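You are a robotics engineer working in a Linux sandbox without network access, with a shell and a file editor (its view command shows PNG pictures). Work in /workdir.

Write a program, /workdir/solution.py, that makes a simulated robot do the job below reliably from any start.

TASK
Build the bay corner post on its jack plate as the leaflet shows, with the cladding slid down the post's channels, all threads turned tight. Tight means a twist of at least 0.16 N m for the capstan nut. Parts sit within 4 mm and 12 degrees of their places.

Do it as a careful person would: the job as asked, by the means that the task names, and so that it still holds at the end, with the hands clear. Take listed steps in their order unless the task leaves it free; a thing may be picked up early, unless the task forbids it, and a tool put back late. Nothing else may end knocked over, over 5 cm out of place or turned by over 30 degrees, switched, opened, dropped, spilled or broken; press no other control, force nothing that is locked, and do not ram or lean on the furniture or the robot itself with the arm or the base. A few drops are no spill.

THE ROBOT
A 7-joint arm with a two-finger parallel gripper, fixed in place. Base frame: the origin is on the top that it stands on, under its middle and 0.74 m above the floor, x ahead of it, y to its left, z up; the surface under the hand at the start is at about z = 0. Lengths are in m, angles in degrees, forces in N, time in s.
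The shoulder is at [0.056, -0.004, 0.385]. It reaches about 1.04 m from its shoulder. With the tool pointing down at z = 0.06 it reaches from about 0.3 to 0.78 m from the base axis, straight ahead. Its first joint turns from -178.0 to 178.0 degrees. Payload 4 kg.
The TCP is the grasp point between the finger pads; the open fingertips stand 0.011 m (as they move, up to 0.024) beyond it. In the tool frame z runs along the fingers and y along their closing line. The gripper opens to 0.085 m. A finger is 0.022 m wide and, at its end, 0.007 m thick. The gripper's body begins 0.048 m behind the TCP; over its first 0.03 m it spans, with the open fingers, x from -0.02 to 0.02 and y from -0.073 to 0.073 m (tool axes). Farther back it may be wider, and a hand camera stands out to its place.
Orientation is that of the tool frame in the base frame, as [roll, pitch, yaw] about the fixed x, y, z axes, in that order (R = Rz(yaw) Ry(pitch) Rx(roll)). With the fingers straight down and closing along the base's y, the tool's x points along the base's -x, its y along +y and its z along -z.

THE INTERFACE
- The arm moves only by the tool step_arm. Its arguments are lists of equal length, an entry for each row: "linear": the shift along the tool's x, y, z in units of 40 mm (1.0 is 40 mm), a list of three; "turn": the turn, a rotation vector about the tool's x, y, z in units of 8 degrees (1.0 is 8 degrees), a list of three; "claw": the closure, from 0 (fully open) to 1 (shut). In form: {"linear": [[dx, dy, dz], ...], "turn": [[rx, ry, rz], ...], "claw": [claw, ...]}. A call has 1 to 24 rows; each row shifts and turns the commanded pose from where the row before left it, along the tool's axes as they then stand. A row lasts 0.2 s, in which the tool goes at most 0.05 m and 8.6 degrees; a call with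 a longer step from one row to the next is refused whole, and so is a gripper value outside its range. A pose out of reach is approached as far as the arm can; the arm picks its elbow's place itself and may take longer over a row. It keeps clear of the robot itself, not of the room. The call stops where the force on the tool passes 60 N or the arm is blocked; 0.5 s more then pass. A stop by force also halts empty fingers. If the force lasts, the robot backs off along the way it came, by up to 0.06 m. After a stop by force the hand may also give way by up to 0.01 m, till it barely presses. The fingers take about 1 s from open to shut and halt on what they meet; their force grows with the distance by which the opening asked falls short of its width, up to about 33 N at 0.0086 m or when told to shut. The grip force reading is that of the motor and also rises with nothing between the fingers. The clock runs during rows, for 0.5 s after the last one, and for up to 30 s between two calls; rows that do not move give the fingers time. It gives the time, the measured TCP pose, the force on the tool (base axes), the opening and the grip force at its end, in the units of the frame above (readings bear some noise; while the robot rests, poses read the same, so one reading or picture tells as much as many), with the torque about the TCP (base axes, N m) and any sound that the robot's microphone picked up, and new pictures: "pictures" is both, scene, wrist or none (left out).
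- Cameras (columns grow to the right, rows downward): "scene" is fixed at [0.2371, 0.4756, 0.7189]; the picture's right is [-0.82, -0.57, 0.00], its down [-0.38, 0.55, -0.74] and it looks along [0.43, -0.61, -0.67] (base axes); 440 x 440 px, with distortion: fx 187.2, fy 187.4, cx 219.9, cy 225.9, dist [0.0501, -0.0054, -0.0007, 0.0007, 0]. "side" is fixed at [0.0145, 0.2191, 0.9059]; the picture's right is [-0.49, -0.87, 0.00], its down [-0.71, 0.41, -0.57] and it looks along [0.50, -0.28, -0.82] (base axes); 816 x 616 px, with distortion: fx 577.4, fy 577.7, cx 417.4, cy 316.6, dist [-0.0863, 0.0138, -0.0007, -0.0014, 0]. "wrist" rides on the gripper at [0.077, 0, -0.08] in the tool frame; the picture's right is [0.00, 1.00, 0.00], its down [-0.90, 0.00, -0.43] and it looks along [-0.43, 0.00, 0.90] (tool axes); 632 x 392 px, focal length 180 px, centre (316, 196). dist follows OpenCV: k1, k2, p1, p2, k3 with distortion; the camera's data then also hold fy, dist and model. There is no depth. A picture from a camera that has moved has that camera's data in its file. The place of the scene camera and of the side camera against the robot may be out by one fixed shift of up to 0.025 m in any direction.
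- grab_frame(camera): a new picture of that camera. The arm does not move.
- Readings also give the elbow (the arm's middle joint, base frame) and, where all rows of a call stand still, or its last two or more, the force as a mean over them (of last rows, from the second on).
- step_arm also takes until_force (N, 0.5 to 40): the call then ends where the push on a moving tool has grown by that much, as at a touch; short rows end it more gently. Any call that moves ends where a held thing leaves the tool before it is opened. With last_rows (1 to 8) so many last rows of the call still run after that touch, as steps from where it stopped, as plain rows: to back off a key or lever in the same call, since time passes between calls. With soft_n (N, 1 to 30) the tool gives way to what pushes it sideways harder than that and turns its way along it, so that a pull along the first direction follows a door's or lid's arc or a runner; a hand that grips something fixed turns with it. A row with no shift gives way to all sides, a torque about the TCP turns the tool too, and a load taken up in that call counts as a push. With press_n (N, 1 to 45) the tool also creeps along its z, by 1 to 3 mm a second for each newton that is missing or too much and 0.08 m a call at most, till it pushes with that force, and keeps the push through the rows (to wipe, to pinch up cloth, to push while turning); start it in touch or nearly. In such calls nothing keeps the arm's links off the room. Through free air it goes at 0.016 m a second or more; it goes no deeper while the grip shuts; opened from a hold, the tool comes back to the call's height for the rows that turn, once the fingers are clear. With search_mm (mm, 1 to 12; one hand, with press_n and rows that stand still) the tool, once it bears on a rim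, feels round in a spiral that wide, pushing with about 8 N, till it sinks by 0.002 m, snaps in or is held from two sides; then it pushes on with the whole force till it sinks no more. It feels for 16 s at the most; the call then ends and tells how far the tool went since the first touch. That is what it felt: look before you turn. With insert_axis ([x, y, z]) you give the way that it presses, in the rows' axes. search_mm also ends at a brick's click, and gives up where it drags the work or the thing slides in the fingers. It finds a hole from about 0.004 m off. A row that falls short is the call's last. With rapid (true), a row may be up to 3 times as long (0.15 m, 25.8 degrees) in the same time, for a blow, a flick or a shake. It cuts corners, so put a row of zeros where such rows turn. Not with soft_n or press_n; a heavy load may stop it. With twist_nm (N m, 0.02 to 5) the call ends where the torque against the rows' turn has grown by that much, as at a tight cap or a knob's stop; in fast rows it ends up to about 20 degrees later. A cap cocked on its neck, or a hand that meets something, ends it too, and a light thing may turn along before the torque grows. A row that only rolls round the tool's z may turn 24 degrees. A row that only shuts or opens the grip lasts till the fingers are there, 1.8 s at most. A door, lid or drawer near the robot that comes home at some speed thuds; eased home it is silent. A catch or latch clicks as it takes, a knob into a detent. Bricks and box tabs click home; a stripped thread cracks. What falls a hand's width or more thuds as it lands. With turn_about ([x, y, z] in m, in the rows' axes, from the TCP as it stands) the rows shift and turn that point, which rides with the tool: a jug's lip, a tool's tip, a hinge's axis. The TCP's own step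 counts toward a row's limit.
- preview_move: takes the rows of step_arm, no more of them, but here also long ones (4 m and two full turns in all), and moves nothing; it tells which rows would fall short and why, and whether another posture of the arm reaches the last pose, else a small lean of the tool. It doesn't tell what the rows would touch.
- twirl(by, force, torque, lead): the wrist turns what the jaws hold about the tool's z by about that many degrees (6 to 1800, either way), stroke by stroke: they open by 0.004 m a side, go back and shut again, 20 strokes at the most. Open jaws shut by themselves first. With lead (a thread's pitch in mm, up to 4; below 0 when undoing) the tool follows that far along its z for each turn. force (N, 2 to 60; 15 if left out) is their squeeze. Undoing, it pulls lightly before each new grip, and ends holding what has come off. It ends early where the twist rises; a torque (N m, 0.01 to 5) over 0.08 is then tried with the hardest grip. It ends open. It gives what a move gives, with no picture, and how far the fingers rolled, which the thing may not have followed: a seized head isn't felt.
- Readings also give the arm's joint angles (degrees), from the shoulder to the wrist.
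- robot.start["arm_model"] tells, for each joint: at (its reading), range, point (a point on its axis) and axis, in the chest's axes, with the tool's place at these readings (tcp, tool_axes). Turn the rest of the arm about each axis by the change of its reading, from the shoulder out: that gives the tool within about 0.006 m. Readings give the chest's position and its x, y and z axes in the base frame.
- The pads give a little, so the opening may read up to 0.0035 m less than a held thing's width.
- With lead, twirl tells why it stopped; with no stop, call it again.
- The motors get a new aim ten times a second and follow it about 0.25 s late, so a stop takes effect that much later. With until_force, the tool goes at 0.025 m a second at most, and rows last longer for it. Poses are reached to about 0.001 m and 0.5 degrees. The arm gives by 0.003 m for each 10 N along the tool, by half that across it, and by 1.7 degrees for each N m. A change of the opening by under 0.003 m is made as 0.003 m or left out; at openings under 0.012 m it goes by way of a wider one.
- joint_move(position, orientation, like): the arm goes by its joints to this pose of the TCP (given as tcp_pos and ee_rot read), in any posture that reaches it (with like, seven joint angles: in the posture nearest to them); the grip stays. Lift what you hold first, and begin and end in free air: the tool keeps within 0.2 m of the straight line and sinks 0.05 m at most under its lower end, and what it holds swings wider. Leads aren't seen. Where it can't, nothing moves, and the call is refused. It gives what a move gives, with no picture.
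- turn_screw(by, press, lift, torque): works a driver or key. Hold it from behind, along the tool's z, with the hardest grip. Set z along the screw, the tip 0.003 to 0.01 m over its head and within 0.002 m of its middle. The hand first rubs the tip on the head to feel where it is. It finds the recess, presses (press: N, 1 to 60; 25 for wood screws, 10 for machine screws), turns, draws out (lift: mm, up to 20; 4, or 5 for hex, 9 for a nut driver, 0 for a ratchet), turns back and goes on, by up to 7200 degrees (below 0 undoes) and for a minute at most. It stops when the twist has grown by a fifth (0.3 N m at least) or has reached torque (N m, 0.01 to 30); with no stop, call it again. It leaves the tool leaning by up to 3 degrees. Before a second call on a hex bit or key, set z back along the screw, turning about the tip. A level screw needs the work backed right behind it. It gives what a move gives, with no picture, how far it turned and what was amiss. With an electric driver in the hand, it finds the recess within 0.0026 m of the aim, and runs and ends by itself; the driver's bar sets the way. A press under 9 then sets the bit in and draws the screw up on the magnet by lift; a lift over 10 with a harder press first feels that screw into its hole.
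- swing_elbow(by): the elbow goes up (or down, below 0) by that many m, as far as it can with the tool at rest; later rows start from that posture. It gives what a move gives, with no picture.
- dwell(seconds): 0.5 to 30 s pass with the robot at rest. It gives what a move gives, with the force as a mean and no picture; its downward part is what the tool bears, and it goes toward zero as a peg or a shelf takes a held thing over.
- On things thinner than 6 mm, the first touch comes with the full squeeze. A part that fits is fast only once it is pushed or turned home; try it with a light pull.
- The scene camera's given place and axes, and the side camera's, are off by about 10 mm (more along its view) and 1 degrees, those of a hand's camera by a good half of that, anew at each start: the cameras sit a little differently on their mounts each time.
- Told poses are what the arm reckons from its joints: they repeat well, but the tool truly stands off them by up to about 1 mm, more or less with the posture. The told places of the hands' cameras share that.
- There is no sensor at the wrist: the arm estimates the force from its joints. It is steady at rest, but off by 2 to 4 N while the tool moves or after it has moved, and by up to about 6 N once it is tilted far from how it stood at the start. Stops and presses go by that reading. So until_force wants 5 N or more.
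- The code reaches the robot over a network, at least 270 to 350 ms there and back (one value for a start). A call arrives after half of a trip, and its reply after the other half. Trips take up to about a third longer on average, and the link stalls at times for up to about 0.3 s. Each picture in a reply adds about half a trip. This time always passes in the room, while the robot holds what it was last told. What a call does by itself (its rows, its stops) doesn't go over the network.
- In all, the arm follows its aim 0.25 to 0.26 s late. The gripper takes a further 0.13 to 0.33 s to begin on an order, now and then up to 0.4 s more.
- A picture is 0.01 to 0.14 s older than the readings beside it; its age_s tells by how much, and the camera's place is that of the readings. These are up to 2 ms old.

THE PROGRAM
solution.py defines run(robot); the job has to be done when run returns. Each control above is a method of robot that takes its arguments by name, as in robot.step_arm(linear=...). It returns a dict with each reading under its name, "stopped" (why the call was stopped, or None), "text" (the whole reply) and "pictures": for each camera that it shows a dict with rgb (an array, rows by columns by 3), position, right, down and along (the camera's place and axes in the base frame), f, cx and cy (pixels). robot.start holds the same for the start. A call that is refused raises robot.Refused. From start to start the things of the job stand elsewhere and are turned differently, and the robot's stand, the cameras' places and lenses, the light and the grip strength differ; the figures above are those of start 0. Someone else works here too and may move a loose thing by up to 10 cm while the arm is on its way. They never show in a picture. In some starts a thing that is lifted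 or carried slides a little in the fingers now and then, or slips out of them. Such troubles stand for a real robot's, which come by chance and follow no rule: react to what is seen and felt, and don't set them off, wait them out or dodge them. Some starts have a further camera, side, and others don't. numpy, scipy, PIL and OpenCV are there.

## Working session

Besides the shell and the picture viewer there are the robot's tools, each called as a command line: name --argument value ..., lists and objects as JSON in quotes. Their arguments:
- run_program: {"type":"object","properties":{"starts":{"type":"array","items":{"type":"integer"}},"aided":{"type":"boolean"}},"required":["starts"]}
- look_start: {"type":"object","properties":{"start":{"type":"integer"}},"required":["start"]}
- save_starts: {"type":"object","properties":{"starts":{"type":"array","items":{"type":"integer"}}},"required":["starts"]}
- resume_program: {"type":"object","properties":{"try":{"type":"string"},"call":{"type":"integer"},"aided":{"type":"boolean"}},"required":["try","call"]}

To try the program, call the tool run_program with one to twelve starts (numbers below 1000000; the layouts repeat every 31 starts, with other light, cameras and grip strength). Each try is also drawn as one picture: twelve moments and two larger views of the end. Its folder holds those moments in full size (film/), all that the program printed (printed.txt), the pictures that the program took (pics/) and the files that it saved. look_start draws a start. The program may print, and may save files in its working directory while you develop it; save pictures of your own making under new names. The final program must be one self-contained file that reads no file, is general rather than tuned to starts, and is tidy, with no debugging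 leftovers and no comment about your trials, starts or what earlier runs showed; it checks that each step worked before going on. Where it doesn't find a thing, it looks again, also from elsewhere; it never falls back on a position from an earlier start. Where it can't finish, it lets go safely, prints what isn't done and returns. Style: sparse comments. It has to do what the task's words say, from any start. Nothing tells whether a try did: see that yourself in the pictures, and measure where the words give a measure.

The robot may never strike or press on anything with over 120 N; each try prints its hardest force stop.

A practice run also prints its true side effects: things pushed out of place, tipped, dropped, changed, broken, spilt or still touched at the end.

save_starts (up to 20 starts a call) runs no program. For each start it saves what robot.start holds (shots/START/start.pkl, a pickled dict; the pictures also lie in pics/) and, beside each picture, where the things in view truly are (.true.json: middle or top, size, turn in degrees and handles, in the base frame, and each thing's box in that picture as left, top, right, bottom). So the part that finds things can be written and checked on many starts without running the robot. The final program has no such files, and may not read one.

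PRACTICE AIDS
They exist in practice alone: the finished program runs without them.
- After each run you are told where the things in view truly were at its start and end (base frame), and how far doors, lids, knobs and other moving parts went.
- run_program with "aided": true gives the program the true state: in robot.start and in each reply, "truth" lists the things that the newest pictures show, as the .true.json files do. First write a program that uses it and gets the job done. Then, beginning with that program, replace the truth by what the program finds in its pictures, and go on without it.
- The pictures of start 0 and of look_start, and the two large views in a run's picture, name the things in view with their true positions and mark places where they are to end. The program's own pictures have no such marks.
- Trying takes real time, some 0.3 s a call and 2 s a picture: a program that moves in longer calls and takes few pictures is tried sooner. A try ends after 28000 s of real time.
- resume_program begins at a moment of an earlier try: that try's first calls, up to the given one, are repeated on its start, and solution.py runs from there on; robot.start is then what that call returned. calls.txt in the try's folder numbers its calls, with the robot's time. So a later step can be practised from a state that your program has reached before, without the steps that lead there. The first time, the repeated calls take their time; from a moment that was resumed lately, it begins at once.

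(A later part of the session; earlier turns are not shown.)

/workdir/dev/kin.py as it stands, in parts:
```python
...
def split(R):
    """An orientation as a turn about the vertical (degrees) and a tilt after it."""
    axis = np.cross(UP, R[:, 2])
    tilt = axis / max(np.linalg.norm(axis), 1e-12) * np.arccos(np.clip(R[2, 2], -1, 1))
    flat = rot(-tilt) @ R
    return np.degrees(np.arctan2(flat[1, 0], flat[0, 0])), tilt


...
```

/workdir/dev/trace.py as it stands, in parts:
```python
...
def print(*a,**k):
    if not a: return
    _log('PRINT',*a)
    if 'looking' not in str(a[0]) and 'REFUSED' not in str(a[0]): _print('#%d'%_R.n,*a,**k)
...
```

```bash
cd /workdir; cat src/e_finder.py; cat dev/t56.py; cat dev/t73.py
```

```text
# ---------------------------------------------------------------- finding things

PROFILES = ("post", "cover", "adaptor")
# How far a part may tip when it falls over, and towards which heading in its own frame.
FALLS = {"post": [(90, 0), (90, 45)], "adaptor": [(90, 0), (90, 90), (90, 180)], "cover": [(90, 0), (90, 225)],
         "head": [(34, 0)], "foot": [(137, 0), (180, 0)]}
# Logarithms of red over green, blue over green and brightness, against the bench's: lowest and highest.
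COLOURS = {"foot": ((0.4, 3), (-1, 1), (-3, 3)), "head": ((-1, 0), (0.12, 2), (-3, 3)),
           "nut": ((0.1, 1), (-3, -0.1), (-3, 3)), "washer": ((-0.05, 0.2), (-0.03, 0.2), (-3, 0)),
           "cover": ((-0.05, 0.2), (-0.05, 0.2), (-3, -0.1)), "post": ((0.04, 0.28), (-0.16, 0.15), (-0.7, 3)),
           "adaptor": ((0.05, 0.28), (-0.16, 0.15), (-0.3, 3))}
# Heights of what a fallen part may have landed on: the bench or the plate, and other parts.
LOW, HIGH = (0, 0.008), (0.018, 0.03, 0.045)
# How freely a pose is fitted: the spread of its six coordinates, and the reach in pixels of each round.
FLAT = [3, 3, 0.3, 0.05, 0.05, 4], (2.5, 2, 1.5, 1.2, 1.2)
UPRIGHT = [2, 2, 2, 2, 2, 2], (2.5, 2, 1.5, 1.2, 1.2)
ASKEW = [4, 4, 4, 5, 5, 5], (5, 3, 2, 1.5, 1.2, 1.2)


def resting(shape, R):
    """A shape turned by R, with its middle over the origin and its lowest corner on the bench."""
    return frame([*-(R @ shape.middle)[:2], -(shape.corners @ R[2]).min()], R)


def rests(kind, lifts=()):
    """How a part stands; with lifts, also how it lies, on supports of these heights."""
    turns = [np.eye(3)] + [rot([0, tip, 0]) @ rot_z(-heading) for tip, heading in FALLS.get(kind, ()) if lifts]
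    return [raised(resting(SHAPES[kind], R), lift) for lift in lifts or (0,) for R in turns]


def either_end(kind, pose):
    """A part's pose, and for a profile that lies also the same with its ends exchanged."""
    if tilt(pose) < 45 or kind not in PROFILES:
        return [pose]
    return [pose, pose @ swung(frame(), [0, 0, 0.055], polar(180, 45 if kind == "cover" else 0))]


def same_way_up(part, pose):
    """Tells the ends of a newly found profile apart: one that topples lies with its top away from where it fell."""
    if part.pose is None:
        return pose
    axis = part.pose[:3, 2]
    towards = axis + axis[2] * (apply(pose, part.shape.middle) - part.middle) * [30, 30, 0]
    return max(either_end(part.kind, pose), key=lambda P: P[:3, 2] @ towards)


def head_way_up(eye, pose, views, others):
    """The head's flange looks the same from both sides; only its round knob and square spigot tell them apart."""
    ends, over = head_shape(flange=()), pose @ swung(frame(), [0, 0, 0.0205], [180, 0, 0])
    return max((pose, over), key=lambda P: eye.search(ends, [P], views, 0.002, 0.001, others)[1])


class Chart:
    """Edge directions on level planes over a patch of the bench, pooled over several views."""

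    def __init__(self, eye, views, origin, half_x, half_y, cell=0.002):
        self.eye, self.views, self.origin, self.cell = eye, views, origin, cell
        xs, ys = (np.arange(-half, half, cell) for half in (half_x, half_y))
        self.cells = np.dstack([*np.meshgrid(xs, ys), np.zeros((len(ys), len(xs)))]).astype(np.float32)
        self.layers = {}

    def layer(self, z):
        if z not in self.layers:
            total, weights = 0, 0.3
            for view in self.views:
                T = (inv(self.eye.camera(view)) @ raised(self.origin, z)).astype(np.float32)
                points = apply(T, self.cells)
                uv = view.pixels(points)
                weight = view.clear(self.eye.mount, uv) * np.minimum(1.5, 0.16 / (points**2).sum(2))
                total = total + edge_field(*gradients(view.colours(uv)), view.grain) * weight[..., None]
                weights = weights + weight[..., None]
            self.layers[z] = cv2.GaussianBlur((total / weights).astype(np.float32), (0, 0), 0.6)
        return self.layers[z]

    def score(self, shape, pose, top):
        points, tangents = apply(pose, shape.points[top]), shape.tangents[top] @ pose[:3, :3].T
        double = -(tangents[:, 0] + 1j * tangents[:, 1]) ** 2
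        reach = int(shape.radius / self.cell) + 2
        column, row = (np.round(points[:, :2] / self.cell).astype(int) + reach).T
        levels = np.round(points[:, 2] / 0.004)
        score = 0
        for level in np.unique(levels):
            kernel, here = np.zeros((2 * reach + 1,) * 2, complex), levels == level
            np.add.at(kernel, (row[here], column[here]), double[here])
            for channel, part in zip(cv2.split(self.layer(level * 0.004)), (kernel.real, kernel.imag)):
                score = score + cv2.filter2D(channel, -1, part, borderType=cv2.BORDER_CONSTANT)
        return score / len(points)

    def propose(self, kind, rest, count, taken=(), yaws=None):
        """The likeliest places for a part that rests in this way, away from the things in taken."""
        shape = SHAPES[kind]
        up = rest[2, :3]
        top = (np.abs(shape.tangents @ up) < 0.65) & ~shape.hides(shape.points + up * 0.0025, up * 9, 0.0005)
        period = PERIOD[kind] if tilt(rest) < 1 else 360
        poses = [frame(R=rot_z(yaw)) @ rest for yaw in yaws or range(0, max(period, 1), 5)]
        best, which = np.full(self.cells.shape[:2], -1.0), np.zeros(self.cells.shape[:2], int)
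        for i, pose in enumerate(poses):
            score = self.score(shape, pose, top)
            which[score > best] = i
            best = np.maximum(best, score)
        for thing in taken:
            T = inv(thing.pose) @ raised(self.origin, apply(rest, shape.middle)[2])
            box, xy = apply(inv(T), thing.shape.corners)[:, :2], self.cells[..., :2]
            near = np.all((xy > box.min(0) - 0.005) & (xy < box.max(0) + 0.005), axis=2)
            best[near] = np.where(thing.shape.distance(apply(T, self.cells[near])) < 0.003, -1, best[near])
        for _ in range(count):
            peak = np.unravel_index(best.argmax(), best.shape)
            yield best[peak], self.origin @ shifted(poses[which[peak]], self.cells[peak])
            best[norm(self.cells - self.cells[peak]) < 7 * self.cell] = -1


def tint(eye, thing, views, others):
    """A thing's colour against the bench's, as in COLOURS."""
    basis = np.array([[1, -1, 0], [0, -1, 1], [1 / 3] * 3]).T
    ring = np.array([polar(r, a) for r in (0.07, 0.1, 0.13) for a in range(0, 360, 15)]) + thing.middle * [1, 1, 0]

    def colours(view, points, blockers):
        camera = eye.camera(view)
        uv = view.pixels(apply(inv(camera), points))[None]
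        keep = view.clear(eye.mount, uv)[0] > 0.9
        for blocker in blockers:
            keep &= ~blocker.hides(points, camera[:3, 3])
        return np.log(view.colours(uv)[0][keep] + 8) @ basis

    core = apply(thing.pose, thing.shape.core)
    pairs = [(colours(v, core, others), colours(v, ring, others + [thing])) for v in views]
    tints = [np.median(own, 0) - np.median(bench, 0) for own, bench in pairs if min(len(own), len(bench)) >= 5]
    return np.median(tints, axis=0) if tints else np.zeros(3)


def best_views(eye, thing, views, others, count=4):
    """The views that show the thing largest and most completely."""
    def distance(view):
        return norm(eye.camera(view)[:3, 3] - thing.middle)

    def worth(view):
        return len(Sight(view, eye.camera(view), thing.shape, thing.pose, others)) / distance(view)

    return sorted(sorted(views, key=distance)[:2 * count], key=worth)[-count:]


def judge(eye, part, pose, views, others, freedom=FLAT, leeway=0.08):
    """Fits a part to the views. Gives how well its edges and its colour agree, up to 1, and the pose."""
    thing = Thing(part.kind, pose)
    views = best_views(eye, thing, views, others)
    thing.pose, quality = eye.fit(thing.shape, pose, views, freedom[0], others, freedom[1])
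    score = eye.search(thing.shape, [thing.pose], views, 0, 1, others)[1]
    colour, (low, high) = tint(eye, thing, views, others), np.transpose(COLOURS[part.kind])
    if tilt(pose) > 60:
        low[2] = max(low[2], part.dimmest_lying)
    off = np.maximum(0, np.maximum(low - colour, colour - high)) / [1, 1, 4] / leeway
    return (quality + score) / 2 * np.exp(-off @ off) - 0.05 * (freedom is ASKEW), thing.pose


def leanings(eye, shape, guess, views, others):
    """The likeliest poses near a guess, for a part that may lean on something."""
    def best(poses, count):
        heights = [(P, lift - apply(P, shape.corners)[:, 2].min()) for P in poses for lift in (0, 0.006, 0.012)]
        found = ranked(eye.search(shape, [raised(P, h)], views, 0.016, 0.002, others)[::-1] for P, h in heights)
        return [pose for _, pose in found[:count]]

    def tipped(pose, axis, angles):
        return [swung(pose, apply(pose, shape.middle), axis * angle) for angle in angles]

    lying, slopes = abs(guess[2, 2]) < 0.5, (0, -4, 4, -8, 8, -13, 13, -18, 18, -24, 24)
    axis = guess[:3, 2 if lying else 1]
    rolled = best(tipped(guess, axis, range(0, 360, 6) if lying else slopes), 3)
    return best([P for pose in rolled for P in tipped(pose, np.cross(UP, axis), slopes)], 3)


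def stripes(eye, view, others):
    """How much edge, not of these things, runs in each of 60 directions about each block of 4 x 4 pixels."""
    field, free = view.field(), view.clear(eye.mount, np.dstack(np.meshgrid(*map(np.arange, view.size)))) > 0.7
    for thing in others:
        free &= view.uncovered(eye.camera(view), thing) > 0.7
    way = np.round(np.degrees(np.arctan2(field[..., 1], field[..., 0])) / 6 + 30).astype(int) % 60
    counts = np.zeros((*((view.size[::-1] + 3) // 4), 60), np.float32)
    np.add.at(counts, (*(np.indices(way.shape) // 4), way), free * norm(field) ** 2)
    return np.sqrt(gaussian_filter(counts, (2.5, 2.5, 0.8), mode=("constant", "constant", "wrap")))


def rods(chart, others, count):
    """The likeliest middles and axes for a profile at any slant: its long edges all run one way."""
    spots = apply(chart.origin, chart.cells[::6, ::6].reshape(-1, 3))
    axes = np.array([polar(np.sqrt(1 - z * z), 137.508 * i, z) for i, z in enumerate(np.linspace(0, 1, 1500))])
    heights = 0.055 * axes[:, 2] + 0.025 * norm(axes[:, :2])
    scores = np.zeros((len(axes), len(spots)), np.float32)
    for view in chart.views:
        T, counts = inv(chart.eye.camera(view)), stripes(chart.eye, view, others)
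        for axis, height, score in zip(axes, heights, scores):
            points, run = apply(T, spots + UP * height + np.outer([-0.03, 0.03], axis)[:, None]), T[:3, :3] @ axis
            run = run[:2] * points[..., 2:] - points[..., :2] * run[2]
            way = np.round(np.degrees(np.arctan2(run[..., 1], run[..., 0])) / 3).astype(int) % 60
            column, row = np.moveaxis(np.clip(view.pixels(points), 0, view.size - 1).astype(int) // 4, -1, 0)
            score += counts[row, column, way].sum(0)
    for _ in range(count):
        i, k = np.unravel_index(scores.argmax(), scores.shape)
        yield spots[k] + UP * heights[i], axes[i]
        scores[np.ix_(np.abs(axes @ axes[i]) > 0.85, norm(spots - spots[k]) < 0.07)] = 0


def slants(kind, chart, others, count):
    """The likeliest poses for a profile that has one end on the bench and leans on something."""
    shape = SHAPES[kind]
    for middle, axis in rods(chart, others, count):
        slant = frame(middle, rot_z(bearing(axis)) @ rot([0, np.degrees(np.arccos(axis[2])), 0]))
        poses = [spun(slant, roll) @ frame(-shape.middle) for roll in range(0, PERIOD[kind], 6)]
        views = best_views(chart.eye, Thing(kind, poses[0]), chart.views, others)
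        poses = [raised(P, lift - apply(P, shape.corners)[:, 2].min()) for P in poses for lift in LOW]
        yield chart.eye.search(shape, poses, views, 0.042, 0.003, others)[0]


def ranked(pairs):
    return sorted(pairs, key=lambda pair: -pair[0])
"dry run of dropped parts: t56.py half seed [cases]"
from t37 import *
import io,contextlib
def setup(s,k):
    j=Dry(R); j.arm=FakeArm(j); j.picks=0; th=[Thing(*x) for x in lay[s]]; j.overhead=.14
    j.plate=[t for t in th if t.kind=='plate'][0]; j.bench=j.plate.pose; j.fixed+=[j.plate]+[t for t in th if t.kind=='leaflet']
    j.loose=[t for t in th if t.kind in ORDER]; parts=sorted(j.loose,key=lambda t:ORDER.index(t.kind))
    for p in parts[:k]:
        p.pose=j.seat(p,j.turns(p)[0]); p.pose[2,3]-=.012*(p.kind=='nut'); j.loose.remove(p); j.built.append(p)
    T=hand_pose(j.plate.middle+UP*.3,bearing(j.plate.middle)); j.arm.swing(T,j.kin.solve(T))
    return j,parts[k]
def case(s,k,n):
    j,p=setup(s,k); rng=np.random.default_rng([s,k,n]); home=p.middle*[1,1,0]
    RS=rests(p.kind,(0,)); RS=RS[1:] if p.kind in PROFILES else RS
    while True:
        at=home+(j.plate.middle*[1,1,0]-home)*rng.uniform()*(rng.uniform()<.3)+np.r_[rng.normal(0,.07 if p.kind in PROFILES else .04,2),0]
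        P=frame(at,rot_z(rng.uniform(0,360)))@RS[rng.integers(len(RS))]
        x,y,_=apply(inv(j.bench),at)
        if abs(x)<.56 and -.32<y<.36 and min(t.distance(p.shape,P) for t in j.others(p))>0: break
    p.pose=P; return j,p
def attempt(s,k,n):
    j,p=case(s,k,n); P=p.pose; near={t.kind:round(t.distance(p.shape,P)*1000) for t in j.others(p) if t.distance(p.shape,P)<.03}
    at=p.middle; rest=np.round(P[2,:3],1)
    try:
        with contextlib.redirect_stdout(io.StringIO()): j.install(p)
        return 'ok %s pushes %d picks %d bad %d'%((s,k,n),getattr(j,'pushed',0),j.picks,j.arm.bad) if getattr(j,'pushed',0)>1 or j.arm.bad else None
    except Trouble as e:
        return '%s %s: %s at %s r %.2f bench %s ax %d up %s %s picks %d'%((s,k,n),p.kind,str(e)[-17:],np.round(at[:2],2),norm(at[:2]-[.056,0]),np.round(apply(inv(j.bench),at)[:2],2),wrap(bearing(P[:3,2])-bearing(at),180),rest,near,j.picks)
if __name__=='__main__':
    if len(sys.argv)>3: C=eval(open(sys.argv[3]).read())
    else: C=[(s,k,n+10*int(sys.argv[2])) for s in sorted(lay) for k in range(8) for n in range(3 if 3<=k<=6 else 1)]
    C=C[int(sys.argv[1])::2]; bad=0
    for c in C:
        r=attempt(*c)
        if r: bad+=1; print(r,flush=True)
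    print('failed',bad,'of',len(C))
from t56 import *
for c in ((16,6,51),(28,6,51),(14,5,52),(6,4,51),(11,3,52),(23,6,52)):
    j,p=case(*c); Rr=j.reaches(p,False)
    print(c,p.kind,'reaches',len(Rr),'pushers',len(list(j.pushers(p))),'pushes',len(list(j.pushes(p))))
    for cost,pose,g in Rr[:5]: print('   ',round(cost,1),g.lean,g.width,round(180-tilt(pose@g.pose)),'way',round(j.way_in(pose@g.pose,g.width+.008,[p],slide=g.slide),3),'stand',j.best_stand(p,g)[0])
```

```bash
cd /workdir; wc -l runs/035_start308/calls.txt; ls runs/035_start308/pics | wc -l; sed -n 1,5p runs/035_start308/calls.txt | cut -c1-250; grep -n "" runs/035_start308/calls.txt | sed -n 215,330p | cut -c1-150
```

```text
711 runs/035_start308/calls.txt
428
1 0.9 s step_arm
2 2.0 s step_arm
3 5.3 s joint_move
4 5.6 s grab_frame
5 12.2 s joint_move
215:215 686.0 s step_arm
216:216 690.6 s step_arm
217:217 693.0 s step_arm
218:218 695.0 s step_arm
219:219 697.5 s step_arm
220:220 700.3 s step_arm
221:221 700.6 s grab_frame
222:222 703.6 s step_arm
223:223 704.0 s grab_frame
224:224 705.6 s step_arm
225:225 707.7 s step_arm
226:226 709.6 s step_arm
227:227 711.0 s step_arm
228:228 713.1 s step_arm
229:229 714.5 s step_arm
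230:230 719.5 s joint_move
231:231 720.8 s step_arm
232:232 721.1 s grab_frame
233:233 722.7 s step_arm
234:234 723.0 s grab_frame
235:235 725.6 s step_arm
236:236 726.0 s grab_frame
237:237 728.4 s step_arm
238:238 731.5 s step_arm
239:239 733.2 s step_arm
240:240 735.2 s step_arm
241:241 736.8 s step_arm
242:242 744.5 s joint_move
243:243 746.2 s step_arm
244:244 746.5 s grab_frame
245:245 748.6 s step_arm
246:246 758.2 s joint_move
247:247 759.9 s step_arm
248:248 760.2 s grab_frame
249:249 764.4 s joint_move
250:250 764.7 s grab_frame
251:251 786.8 s joint_move
252:252 787.1 s grab_frame
253:253 790.0 s joint_move
254:254 790.3 s grab_frame
255:255 800.0 s joint_move
256:256 800.4 s grab_frame
257:257 803.8 s joint_move
258:258 804.1 s grab_frame
259:259 835.6 s step_arm
260:260 847.7 s joint_move
261:261 849.0 s step_arm
262:262 849.3 s grab_frame
263:263 851.8 s joint_move
264:264 852.1 s grab_frame
265:265 853.7 s step_arm
266:266 861.2 s joint_move
267:267 862.5 s step_arm
268:268 862.8 s grab_frame
269:269 895.1 s step_arm
270:270 896.6 s step_arm
271:271 900.2 s joint_move
272:272 901.4 s step_arm
273:273 903.5 s step_arm
274:274 906.5 s step_arm
275:275 914.6 s step_arm
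276:276 915.6 s step_arm
277:277 917.1 s step_arm
278:278 919.5 s step_arm
279:279 921.6 s step_arm
280:280 929.2 s joint_move
281:281 929.5 s grab_frame
282:282 934.7 s joint_move
283:283 935.0 s grab_frame
284:284 939.9 s joint_move
285:285 940.2 s grab_frame
286:286 945.3 s joint_move
287:287 945.6 s grab_frame
288:288 966.5 s joint_move
289:289 966.9 s grab_frame
290:290 972.2 s joint_move
291:291 972.5 s grab_frame
292:292 978.4 s joint_move
293:293 978.7 s grab_frame
294:294 983.1 s joint_move
295:295 983.4 s grab_frame
296:296 1015.4 s step_arm
297:297 1016.5 s step_arm
298:298 1018.1 s joint_move
299:299 1020.1 s step_arm
300:300 1023.2 s step_arm
301:301 1028.8 s step_arm
302:302 1029.9 s step_arm
303:303 1031.5 s step_arm
304:304 1033.8 s step_arm
305:305 1035.4 s step_arm
306:306 1046.9 s joint_move
307:307 1047.2 s grab_frame
308:308 1052.1 s joint_move
309:309 1052.5 s grab_frame
310:310 1058.4 s joint_move
311:311 1058.8 s grab_frame
312:312 1063.0 s joint_move
313:313 1063.3 s grab_frame
314:314 1084.3 s joint_move
315:315 1084.6 s grab_frame
316:316 1089.9 s joint_move
317:317 1090.2 s grab_frame
318:318 1096.8 s joint_move
319:319 1097.1 s grab_frame
320:320 1101.1 s joint_move
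321:321 1101.4 s grab_frame
322:322 1133.8 s step_arm
323:323 1135.0 s step_arm
324:324 1150.7 s joint_move
325:325 1152.8 s step_arm
326:326 1155.8 s step_arm
327:327 1161.5 s step_arm
328:328 1162.5 s step_arm
329:329 1164.0 s step_arm
330:330 1166.4 s step_arm
```

```bash
cd /workdir; ls runs/035_start308/pics | sed -n 1,12p; python3 - <<'E'
import glob,cv2,numpy as np
f=sorted(glob.glob('/workdir/runs/035_start308/pics/*wrist.png'))
print(len(f)); print([x.split('/')[-1][:3] for x in f])
E
```

```text
000_scene.json
000_scene.png
000_side.json
000_side.png
000_wrist.json
000_wrist.png
005_wrist.json
005_wrist.png
008_wrist.json
008_wrist.png
010_wrist.json
010_wrist.png
212
['000', '005', '008', '010', '013', '015', '018', '021', '023', '026', '029', '031', '034', '036', '040', '043', '045', '054', '056', '069', '074', '076', '082', '084', '087', '089', '091', '094', '096', '098', '103', '105', '107', '113', '116', '127', '131', '133', '136', '142', '149', '160', '164', '166', '168', '175', '177', '184', '189', '192', '194', '203', '209', '211', '217', '219', '221', '223', '231', '233', '235', '242', '250', '252', '261', '263', '265', '274', '278', '280', '283', '285', '287', '289', '294', '296', '300', '314', '316', '318', '321', '323', '325', '327', '329', '342', '344', '346', '348', '351', '353', '355', '357', '370', '372', '374', '376', '379', '381', '383', '396', '398', '400', '402', '404', '406', '408', '410', '423', '425', '427', '429', '431', '433', '436', '438', '450', '453', '455', '457', '459', '461', '463', '465', '478', '480', '482', '484', '486', '488', '490', '492', '505', '507', '509', '511', '513', '515', '517', '519', '532', '534', '536', '538', '540', '542', '544', '546', '559', '561', '563', '565', '567', '569', '571', '573', '586', '588', '590',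 '592', '594', '596', '598', '600', '613', '615', '617', '619', '621', '623', '625', '627', '640', '642', '644', '646', '648', '650', '652', '654', '667', '669', '671', '673', '675', '677', '679', '681', '694', '696', '698', '700', '702', '704', '706', '708', '720', '722', '724', '726', '729', '731', '733', '735', '747', '749', '751', '753', '755', '757', '759', '761']
```

```bash
cd /workdir; python3 - <<'E'
import glob,cv2,numpy as np
ids=['235','242','250','261','265','274','278','283','294','300','314','323','342','351','370','396','423','450','478','532']
ims=[]
for i in ids:
    im=cv2.imread(f'/workdir/runs/035_start308/pics/{i}_wrist.png'); im=cv2.resize(im,None,fx=.62,fy=.62,interpolation=cv2.INTER_AREA); cv2.putText(im,i,(4,18),0,.6,(0,255,255),2); ims.append(im)
rows=[np.hstack(ims[k:k+4]) for k in range(0,20,4)]
cv2.imwrite('/workdir/dev/o.png',np.vstack(rows))
E
```

```text
(no output)
```

View /workdir/dev/o.png

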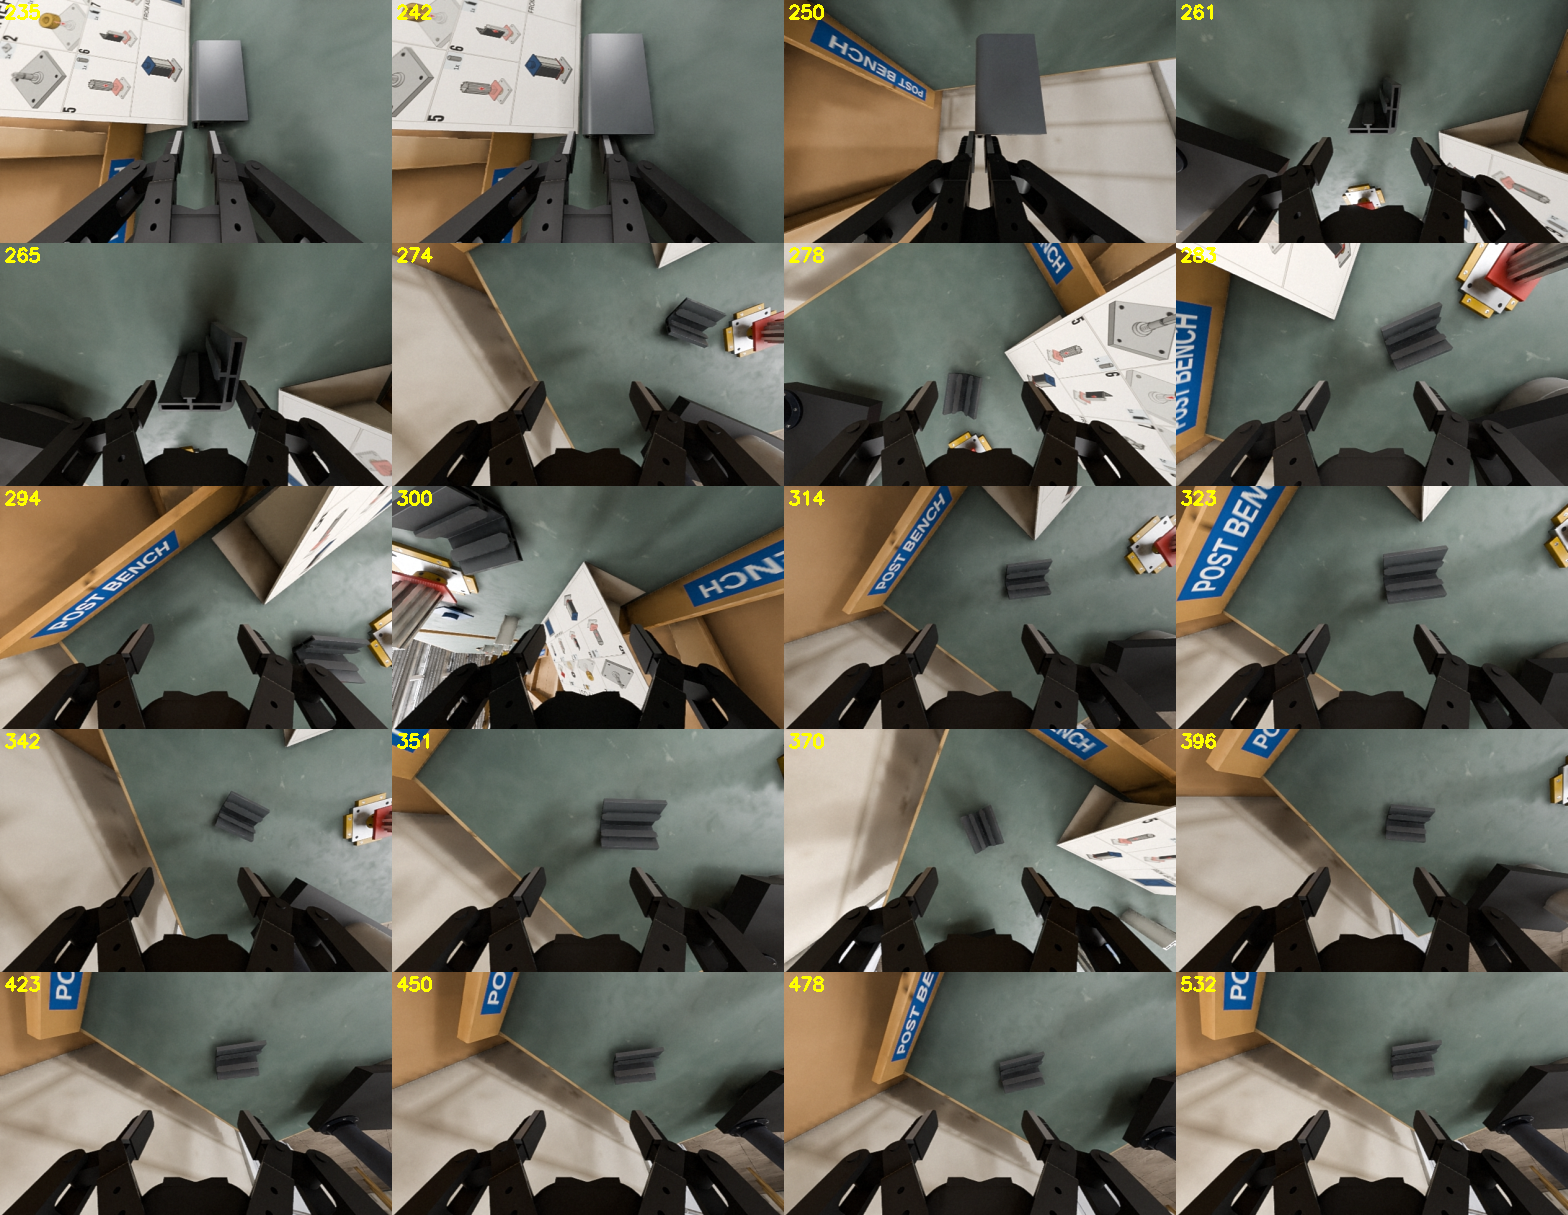

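```bash
cd /workdir; for f in dbg.py trace.py chaos.py chaos2.py chaos3.py state.py t37.py; do echo "#### $f"; cat dev/$f; done
```

```text
#### dbg.py
import pickle, time
np.set_printoptions(precision=2,suppress=True,linewidth=220)
class Spy:
    def __init__(s,r): s.r=r; s.start=r.start; s.Refused=r.Refused; s.log=[('start',{},r.start)]; s.n=0
    def __getattr__(s,k):
        def f(**kw):
            s.n+=1
            if s.n==850: raise Trouble('DEV LIMIT')
            try: o=getattr(s.r,k)(**kw)
            except s.Refused as e: s.log.append((k,kw,str(e))); print('REFUSED',k,kw,e); raise
            s.log.append((k,kw,o))
            return o
        return f
    def save(s): pickle.dump(s.log,open('log.pkl','wb'))
def show(a,tag=''):
    o=a.reply
    extra=[l for l in o['text'].split('\n') if l.split(':')[0] not in ('time','tcp_pos','ee_rot','wrist_force','wrist_torque','finger_gap','grasp_force','joint angles','elbow',"joints allow a turn about the tool's z of",'chest position','chest axes')]
    print('#%d'%a.robot.n,tag,'t',o['time'],'p',np.array(o['tcp_pos'])*1000,'F',o['wrist_force'],'T',o['wrist_torque'],'gap',o['finger_gap'],o['grasp_force'],'q3,7',o['joint angles'][2],o['joint angles'][6],extra or '')
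def ps(T): return '%s tilt %s yaw %.2f'%(T[:3,3]*1000,np.degrees(T[:2,2]),bearing(T[:3,0]))
NAMES={'jack plate':'plate','capstan nut':'nut','thrust washer':'washer','post foot':'foot','corner post':'post','corner cover':'cover','frame adaptor':'adaptor','post head':'head','leaflet':'leaflet'}
def true_things(truth):
    out=[]
    for t in truth:
        k=NAMES.get(t['name'])
        if k is None: continue
        m=SHAPES[k].middle
        out.append(Thing(k,frame([*t['centre'][:2],t['foot_top_z'][0]],rot_z(t['yaw']))@frame([-m[0],-m[1],0])))
    return out

def quiet():
    import sys
    sys.stdout=open('dbg.txt','w',buffering=1)
#### trace.py

_run=run; _print=print
def _log(*a): _print(*a,file=_F)
def _wrap(cls,name,fmt):
    f=getattr(cls,name)
    def g(s,*a,**k):
        try: r=f(s,*a,**k)
        except Exception as e:
            _log('#%d'%_R.n,name,'RAISED',repr(e)); raise
        t=fmt(s,r,*a,**k)
        if t is not None: _log('#%d'%_R.n,name,t)
        return r
    setattr(cls,name,g)
def _rel(s,T): return ps(inv(s.bench)@T)
def _plan(s,r,p): return p.kind+(' none' if not r else ' lean %d w %d play %d goal %s'%(r[1].lean,r[1].width*1000,r[2]*1000,r[3] if np.ndim(r[3])==0 else _rel(s,r[3])))
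def _arm(s): o=s.arm.reply; return 't %.0f z %.1f F %s gap %.1f stop %s'%(o['time'],o['tcp_pos'][2]*1000,o['wrist_force'],o['finger_gap']*1000,(s.arm.stopped or '')[:30])
def _err(p):
    for k,kw,o in _R.log[::-1]:
        if k=='grab_frame':
            c=[t for t in o.get('truth') or [] if NAMES.get(t['name'])==p.kind]
            if not c: return ''
            t=min(c,key=lambda t:norm(p.middle-t['centre']))
            return 'ERR %s tilt %.0f/%.0f'%(np.round((p.middle-t['centre'])*1000,1),tilt(p.pose),t.get('tilt',-1))
_wrap(Eye,'calibrate',lambda s,r,*a:'%s %s'%(r,ps(inv(NOMINAL_MOUNT)@s.mount)))
_S=0
def _srch(s,r,*a,**k):
    global _S; _S=r[1]
_wrap(Eye,'search',_srch)
_wrap(Eye,'fit',lambda s,r,shape,pose,views,sigma,*a,**k:None if sigma[0] not in (1.5,2) or 'pivot' in k else '   %s q%.2f s%.2f d %s %s'%([n for n in SHAPES if SHAPES[n] is shape][0],r[1],_S,(apply(r[0],shape.middle)-apply(pose,shape.middle))*1000,rotvec(r[0][:3,:3]@pose[:3,:3].T)))
_wrap(Job,'find_leaflet',lambda s,r,v:'%d views %s'%(len(v),_rel(s,s.fixed[2].pose)))
_wrap(Job,'candidates',lambda s,r,k,c,l,n:'%s %s %s %s'%(k.kind,l,np.array([m for m,_ in r[:4]]),_rel(s,r[0][1])))
_wrap(Job,'inspect',lambda s,r,k,p:'%s %.2f %s %s'%(k.kind,r[0],_rel(s,r[1]),_err(Thing(k.kind,r[1]))))
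_cg=Job.check_grip
def _cg2(s,v):
    global _Q
    _Q=[]; g=s.grip; _cg(s,v); d=inv(g)@s.grip
    _log('#%d'%_R.n,'   grip',s.held.kind,np.array(_Q),'d',(apply(s.grip,s.held.shape.middle)-apply(g,s.held.shape.middle))*1000,g[:3,:3]@rotvec(d[:3,:3]),_err(s.held))
Job.check_grip=_cg2; _Q=[]
_wrap(Eye,'fit',lambda s,r,*a,**k:_Q.append(r[1]))
_j=judge
def judge(*a,**k):
    global _M
    r=_j(*a,**k); _M=r[0]; _MS.append(_M); return r
_MS=[0,0]
_wrap(Job,'confirm',lambda s,r,p,v,*a:None if r and _M>.5 else '  %s %s m%.2f %.2f %s'%(p.kind,r,_MS[-2],_M,_err(p)))
_wrap(Job,'plan_seating',_plan); _wrap(Job,'plan_shifting',_plan)
_wrap(Job,'pick',lambda s,r,p,*a:p.kind+' '+_arm(s))
_wrap(Job,'lower',lambda s,r,T,f,*a:None if f==10 and r else '  %d %s %s'%(f,_arm(s),s.held and 'part z %.1f'%(s.held.pose[2,3]*1000)))
_wrap(Job,'insert',lambda s,r,p,t:'%s %s %s'%(p.kind,r,_rel(s,p.pose)))
_wrap(Job,'screw',lambda s,r,p:_rel(s,p.pose)+' '+_arm(s))
_wrap(Job,'look_back',lambda s,r,p:'%s %s %s'%(p.kind,_rel(s,p.pose),_err(p)))
_wrap(Job,'find_on_stack',lambda s,r,p,v:'%s %s m%.2f %s %s'%(p.kind,r,_M,_rel(s,p.pose),_err(p)))
_wrap(Job,'turn_stack',lambda s,r,a:'%.1f'%a if abs(a)>2 else None)
_wrap(Job,'stand',lambda s,r,p,*a:p.kind)
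_wrap(Job,'refind',lambda s,r,p,v:p.kind+' '+_rel(s,p.pose))
def print(*a,**k):
    if not a: return
    _log('PRINT',*a)
    if 'looking' not in str(a[0]) and 'REFUSED' not in str(a[0]): _print('#%d'%_R.n,*a,**k)
def run(robot):
    global _F,_R
    _F=open('dbg.txt','w',buffering=1); _R=Spy(robot)
    try: _run(_R)
    except Exception:
        import traceback; _log(traceback.format_exc()); raise
    finally: _R.save()
_wrap(Job,'plan_pushing',lambda s,r,p:'%s %s'%(p.kind,r and 'lean %.0f gap %.0f stroke %s from %s to %s'%(180-tilt(r[0]),r[1]*1000,r[2]*1000,p.middle*1000,(p.middle+r[2])*1000)))
#### chaos.py

_rng=None; _done=set()
def _drop(s,how):
    _log('CHAOS',s.held.kind,how,_rel(s,s.arm.pose@s.grip))
    s.arm.open_to(s.width+0.02); s.arm.follow([raised(s.arm.aim,.0)]*3); s.arm.follow([raised(s.arm.aim,.02),raised(s.arm.aim,.04)]); s.arm.open_to(0); s.check_move()
_ins=Job.insert
def _ins2(s,part,turn):
    global _rng
    if _rng is None: _rng=np.random.default_rng(int(abs(s.plate.pose[0,3])*1e7))
    if id(part) not in _done:
        _done.add(id(part)); u=_rng.random()
        mouth, rest = np.array(SEAT_HEIGHTS[part.kind]) * MM
        T=raised(s.seat(part, turn), mouth + 0.025 - rest) @ inv(s.grip)
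        if u<.45:
            up,end,down=s.route(T); s.go(*up[1:]); q=s.arm.joints+(end-s.arm.joints)*_rng.uniform(.2,.85)
            P=raised(s.kin.forward(q)[0],.015); s.travel(P); s.go(P@frame(R=rot([_rng.uniform(-12,12),_rng.uniform(-25,25),0])))
            _drop(s,'travel')
        elif u<.6:
            s.travel(T); s.align(part,turn,np.zeros(3)); s.lower(raised(s.arm.aim,-.004-_rng.uniform(.3,.8)*(mouth-rest)),8,.005); _drop(s,'inside')
    return _ins(s,part,turn)
Job.insert=_ins2
#### chaos2.py

_rng=None; _done=set(); _pushed=set()
def _drop(s,how):
    _log('CHAOS',s.held.kind,how,_rel(s,s.arm.pose@s.grip))
    s.arm.open_to(s.width+0.02); s.arm.follow([raised(s.arm.aim,.0)]*3); s.arm.follow([raised(s.arm.aim,.02),raised(s.arm.aim,.04)]); s.arm.open_to(0); s.check_move()
_ins=Job.insert
def _ins2(s,part,turn):
    global _rng
    if _rng is None: _rng=np.random.default_rng(int(abs(s.plate.pose[0,3])*1e7))
    if id(part) not in _done and part.kind in PROFILES:
        _done.add(id(part))
        if _rng.random()<.8:
            s.go(*s.ladder(s.arm.aim,.04)[1:])
            for _ in range(20):
                P=swung(s.arm.aim,s.arm.aim[:3,3],polar(24,_rng.uniform(0,360)))
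                if s.kin.solve(P) is not None and s.room(P)>.01: s.go(P); _drop(s,'tipped')
    return _ins(s,part,turn)
Job.insert=_ins2
_shift=Job.shift
def _shift2(s,parts):
    p=parts[0]
    if id(p) not in _pushed and tilt(p.pose)>20:
        _pushed.add(id(p)); plan=s.plan_pushing(p)
        if plan: s.push(p,*plan)
    return _shift(s,parts)
Job.shift=_shift2
#### chaos3.py

_turned=set(); _att=Job.attempt
def _over_goal(s,part,grasp):
    if tilt(grasp.pose)>135 or tilt(grasp.pose)<100: return np.inf,None
    for spot in s.free_spots(part):
        tip=polar(108-tilt(grasp.pose),bearing(grasp.pose[:3,2])+90)
        axis=polar(1,bearing(grasp.pose[:3,2])+90)
        R=[rot(axis*a) for a in (122,-122)]; R=min(R,key=lambda R:(R@grasp.pose[:3,2])[2])
        poses=[frame(spot,rot_z(y))@resting(part.shape,R) for y in range(0,360,20)]
        costs=[s.strain(P@grasp.pose)+s.strain(raised(P@grasp.pose,.2)) for P in poses]
        for i in np.argsort(costs)[:6]:
            T=poses[i]@grasp.pose
            if np.isfinite(costs[i]) and s.way_in(T,grasp.width+.016,[],[part])>.016 and apply(T,hand_shape(round(grasp.width/MM)+16).corners)[:,2].min()>.0005:
                return costs[i],poses[i]
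    return np.inf,None
def _att2(s,part):
    if part.kind in ('foot','head') and id(part) not in _turned:
        _turned.add(id(part))
        plan=s.best_pick(part,False,.016,lambda g:_over_goal(s,part,g))
        _log('CHAOS overturn',part.kind,bool(plan))
        if plan:
            s.pick(part,*plan[:3]); s.stand(part,plan[3])
    return _att(s,part)
Job.attempt=_att2
#### state.py
"python3 state.py RUN CALL -> st_RUN_CALL.pkl"
import sys,pickle
from replay import replay
run,stop=sys.argv[1],int(sys.argv[2])
ns,j,log=replay(run,stop)
pk=lambda L:[(t.kind,t.pose) for t in L]
pickle.dump(dict(mount=j.eye.mount,bench=j.bench,fixed=pk(j.fixed),built=pk(j.built),loose=pk(j.loose),start=log[0][2],log=log[:stop+130]),open('/workdir/dev/st_%s_%d.pkl'%(run,stop),'wb'))
#### t37.py
"kinematic dry run of whole jobs: t37.py part(0/1) seeds"
from lib import *
lay=pickle.load(open('lay2.pkl','rb'))
START=pickle.load(open('/workdir/shots/0/start.pkl','rb'))
class R:
    start=START
    class Refused(Exception): pass
class FakeArm:
    def __init__(s,j):
        s.j=j; s.kin=j.kin; s.aim=s.pose=j.arm.pose; s.joints=j.arm.joints; s.gap=.085; s.stopped=None; s.bad=0; s.tight=1
    def follow(s,poses,**k):
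        for P in poses:
            q=s.kin.solve(P,1.0)
            if q is None: s.bad+=1
            else: s.joints=q
            s.aim=s.pose=P
        return True
    through=Arm.through
    def settle(s,*a): pass
    def swing(s,T,q): s.aim=s.pose=T; s.joints=q; return True
    def open_to(s,g): s.gap=s.j.want-.001 if g==0 else min(g,.085)
class Dry(Job):
    def picture(s): return None
    def confirm(s,*a): return True
    def strays(s,*a): return []
    def check_grip(s,v): pass
    def track(s,*a): pass
    def pick(s,part,pose,grasp,play): s.want=grasp.width; s.picks+=1; super().pick(part,pose,grasp,play)
    def recover(s,*a): s.rise(); s.pushed=getattr(s,'pushed',0)+1
    def screw(s,n): n.pose=raised(n.pose,TIGHT_NUT-n.pose[2,3])
    def look_back(s,part):
        s.go(raised(s.arm.aim,.04)); s.rise()
        if part.kind!='nut': part.pose=s.nearest_seat(part)
def one(s,seed):
    j=Dry(R); j.arm=FakeArm(j); j.picks=0; th=[Thing(*x) for x in lay[s]]; j.overhead=.14
    j.plate=[t for t in th if t.kind=='plate'][0]; j.bench=j.plate.pose; j.fixed+=[j.plate]+[t for t in th if t.kind=='leaflet']
    j.loose=[t for t in th if t.kind in ORDER]; parts=sorted(j.loose,key=lambda t:ORDER.index(t.kind))
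    rng=np.random.default_rng([s,seed])
    if seed:
        for p in parts:
            for _ in range(30):
                P=swung(p.pose,p.middle,UP*rng.uniform(-40,40)); P=shifted(P,polar(rng.uniform(.04,.1),rng.uniform(0,360)))
                if min(t.distance(p.shape,P) for t in j.others(p))>.012: p.pose=P; break
    msg=''
    for p in parts:
        try: j.install(p)
        except Trouble as e:
            msg+=' FAIL %s %s at %s (r %.2f) held %s;'%(p.kind,e,np.round(p.middle[:2],3),norm(p.middle[:2]-[.056,0]),bool(j.held))
            j.held=None; j.arm.gap=.085; j.arm.swing(j.kin.tool,j.kin.at)
            p.pose=j.seat(p,j.turns(p)[0]); p.pose[2,3]-=.012*(p.kind=='nut'); j.loose.remove(p); j.built.append(p)
    return j,msg
if __name__=='__main__':
  for s in sorted(lay)[int(sys.argv[1])::2]:
    for seed in map(int,sys.argv[2].split(',')):
        j,msg=one(s,seed)
        if msg or j.arm.bad or j.picks>11: print(s,seed,'picks',j.picks,'bad',j.arm.bad,msg,flush=True)
```

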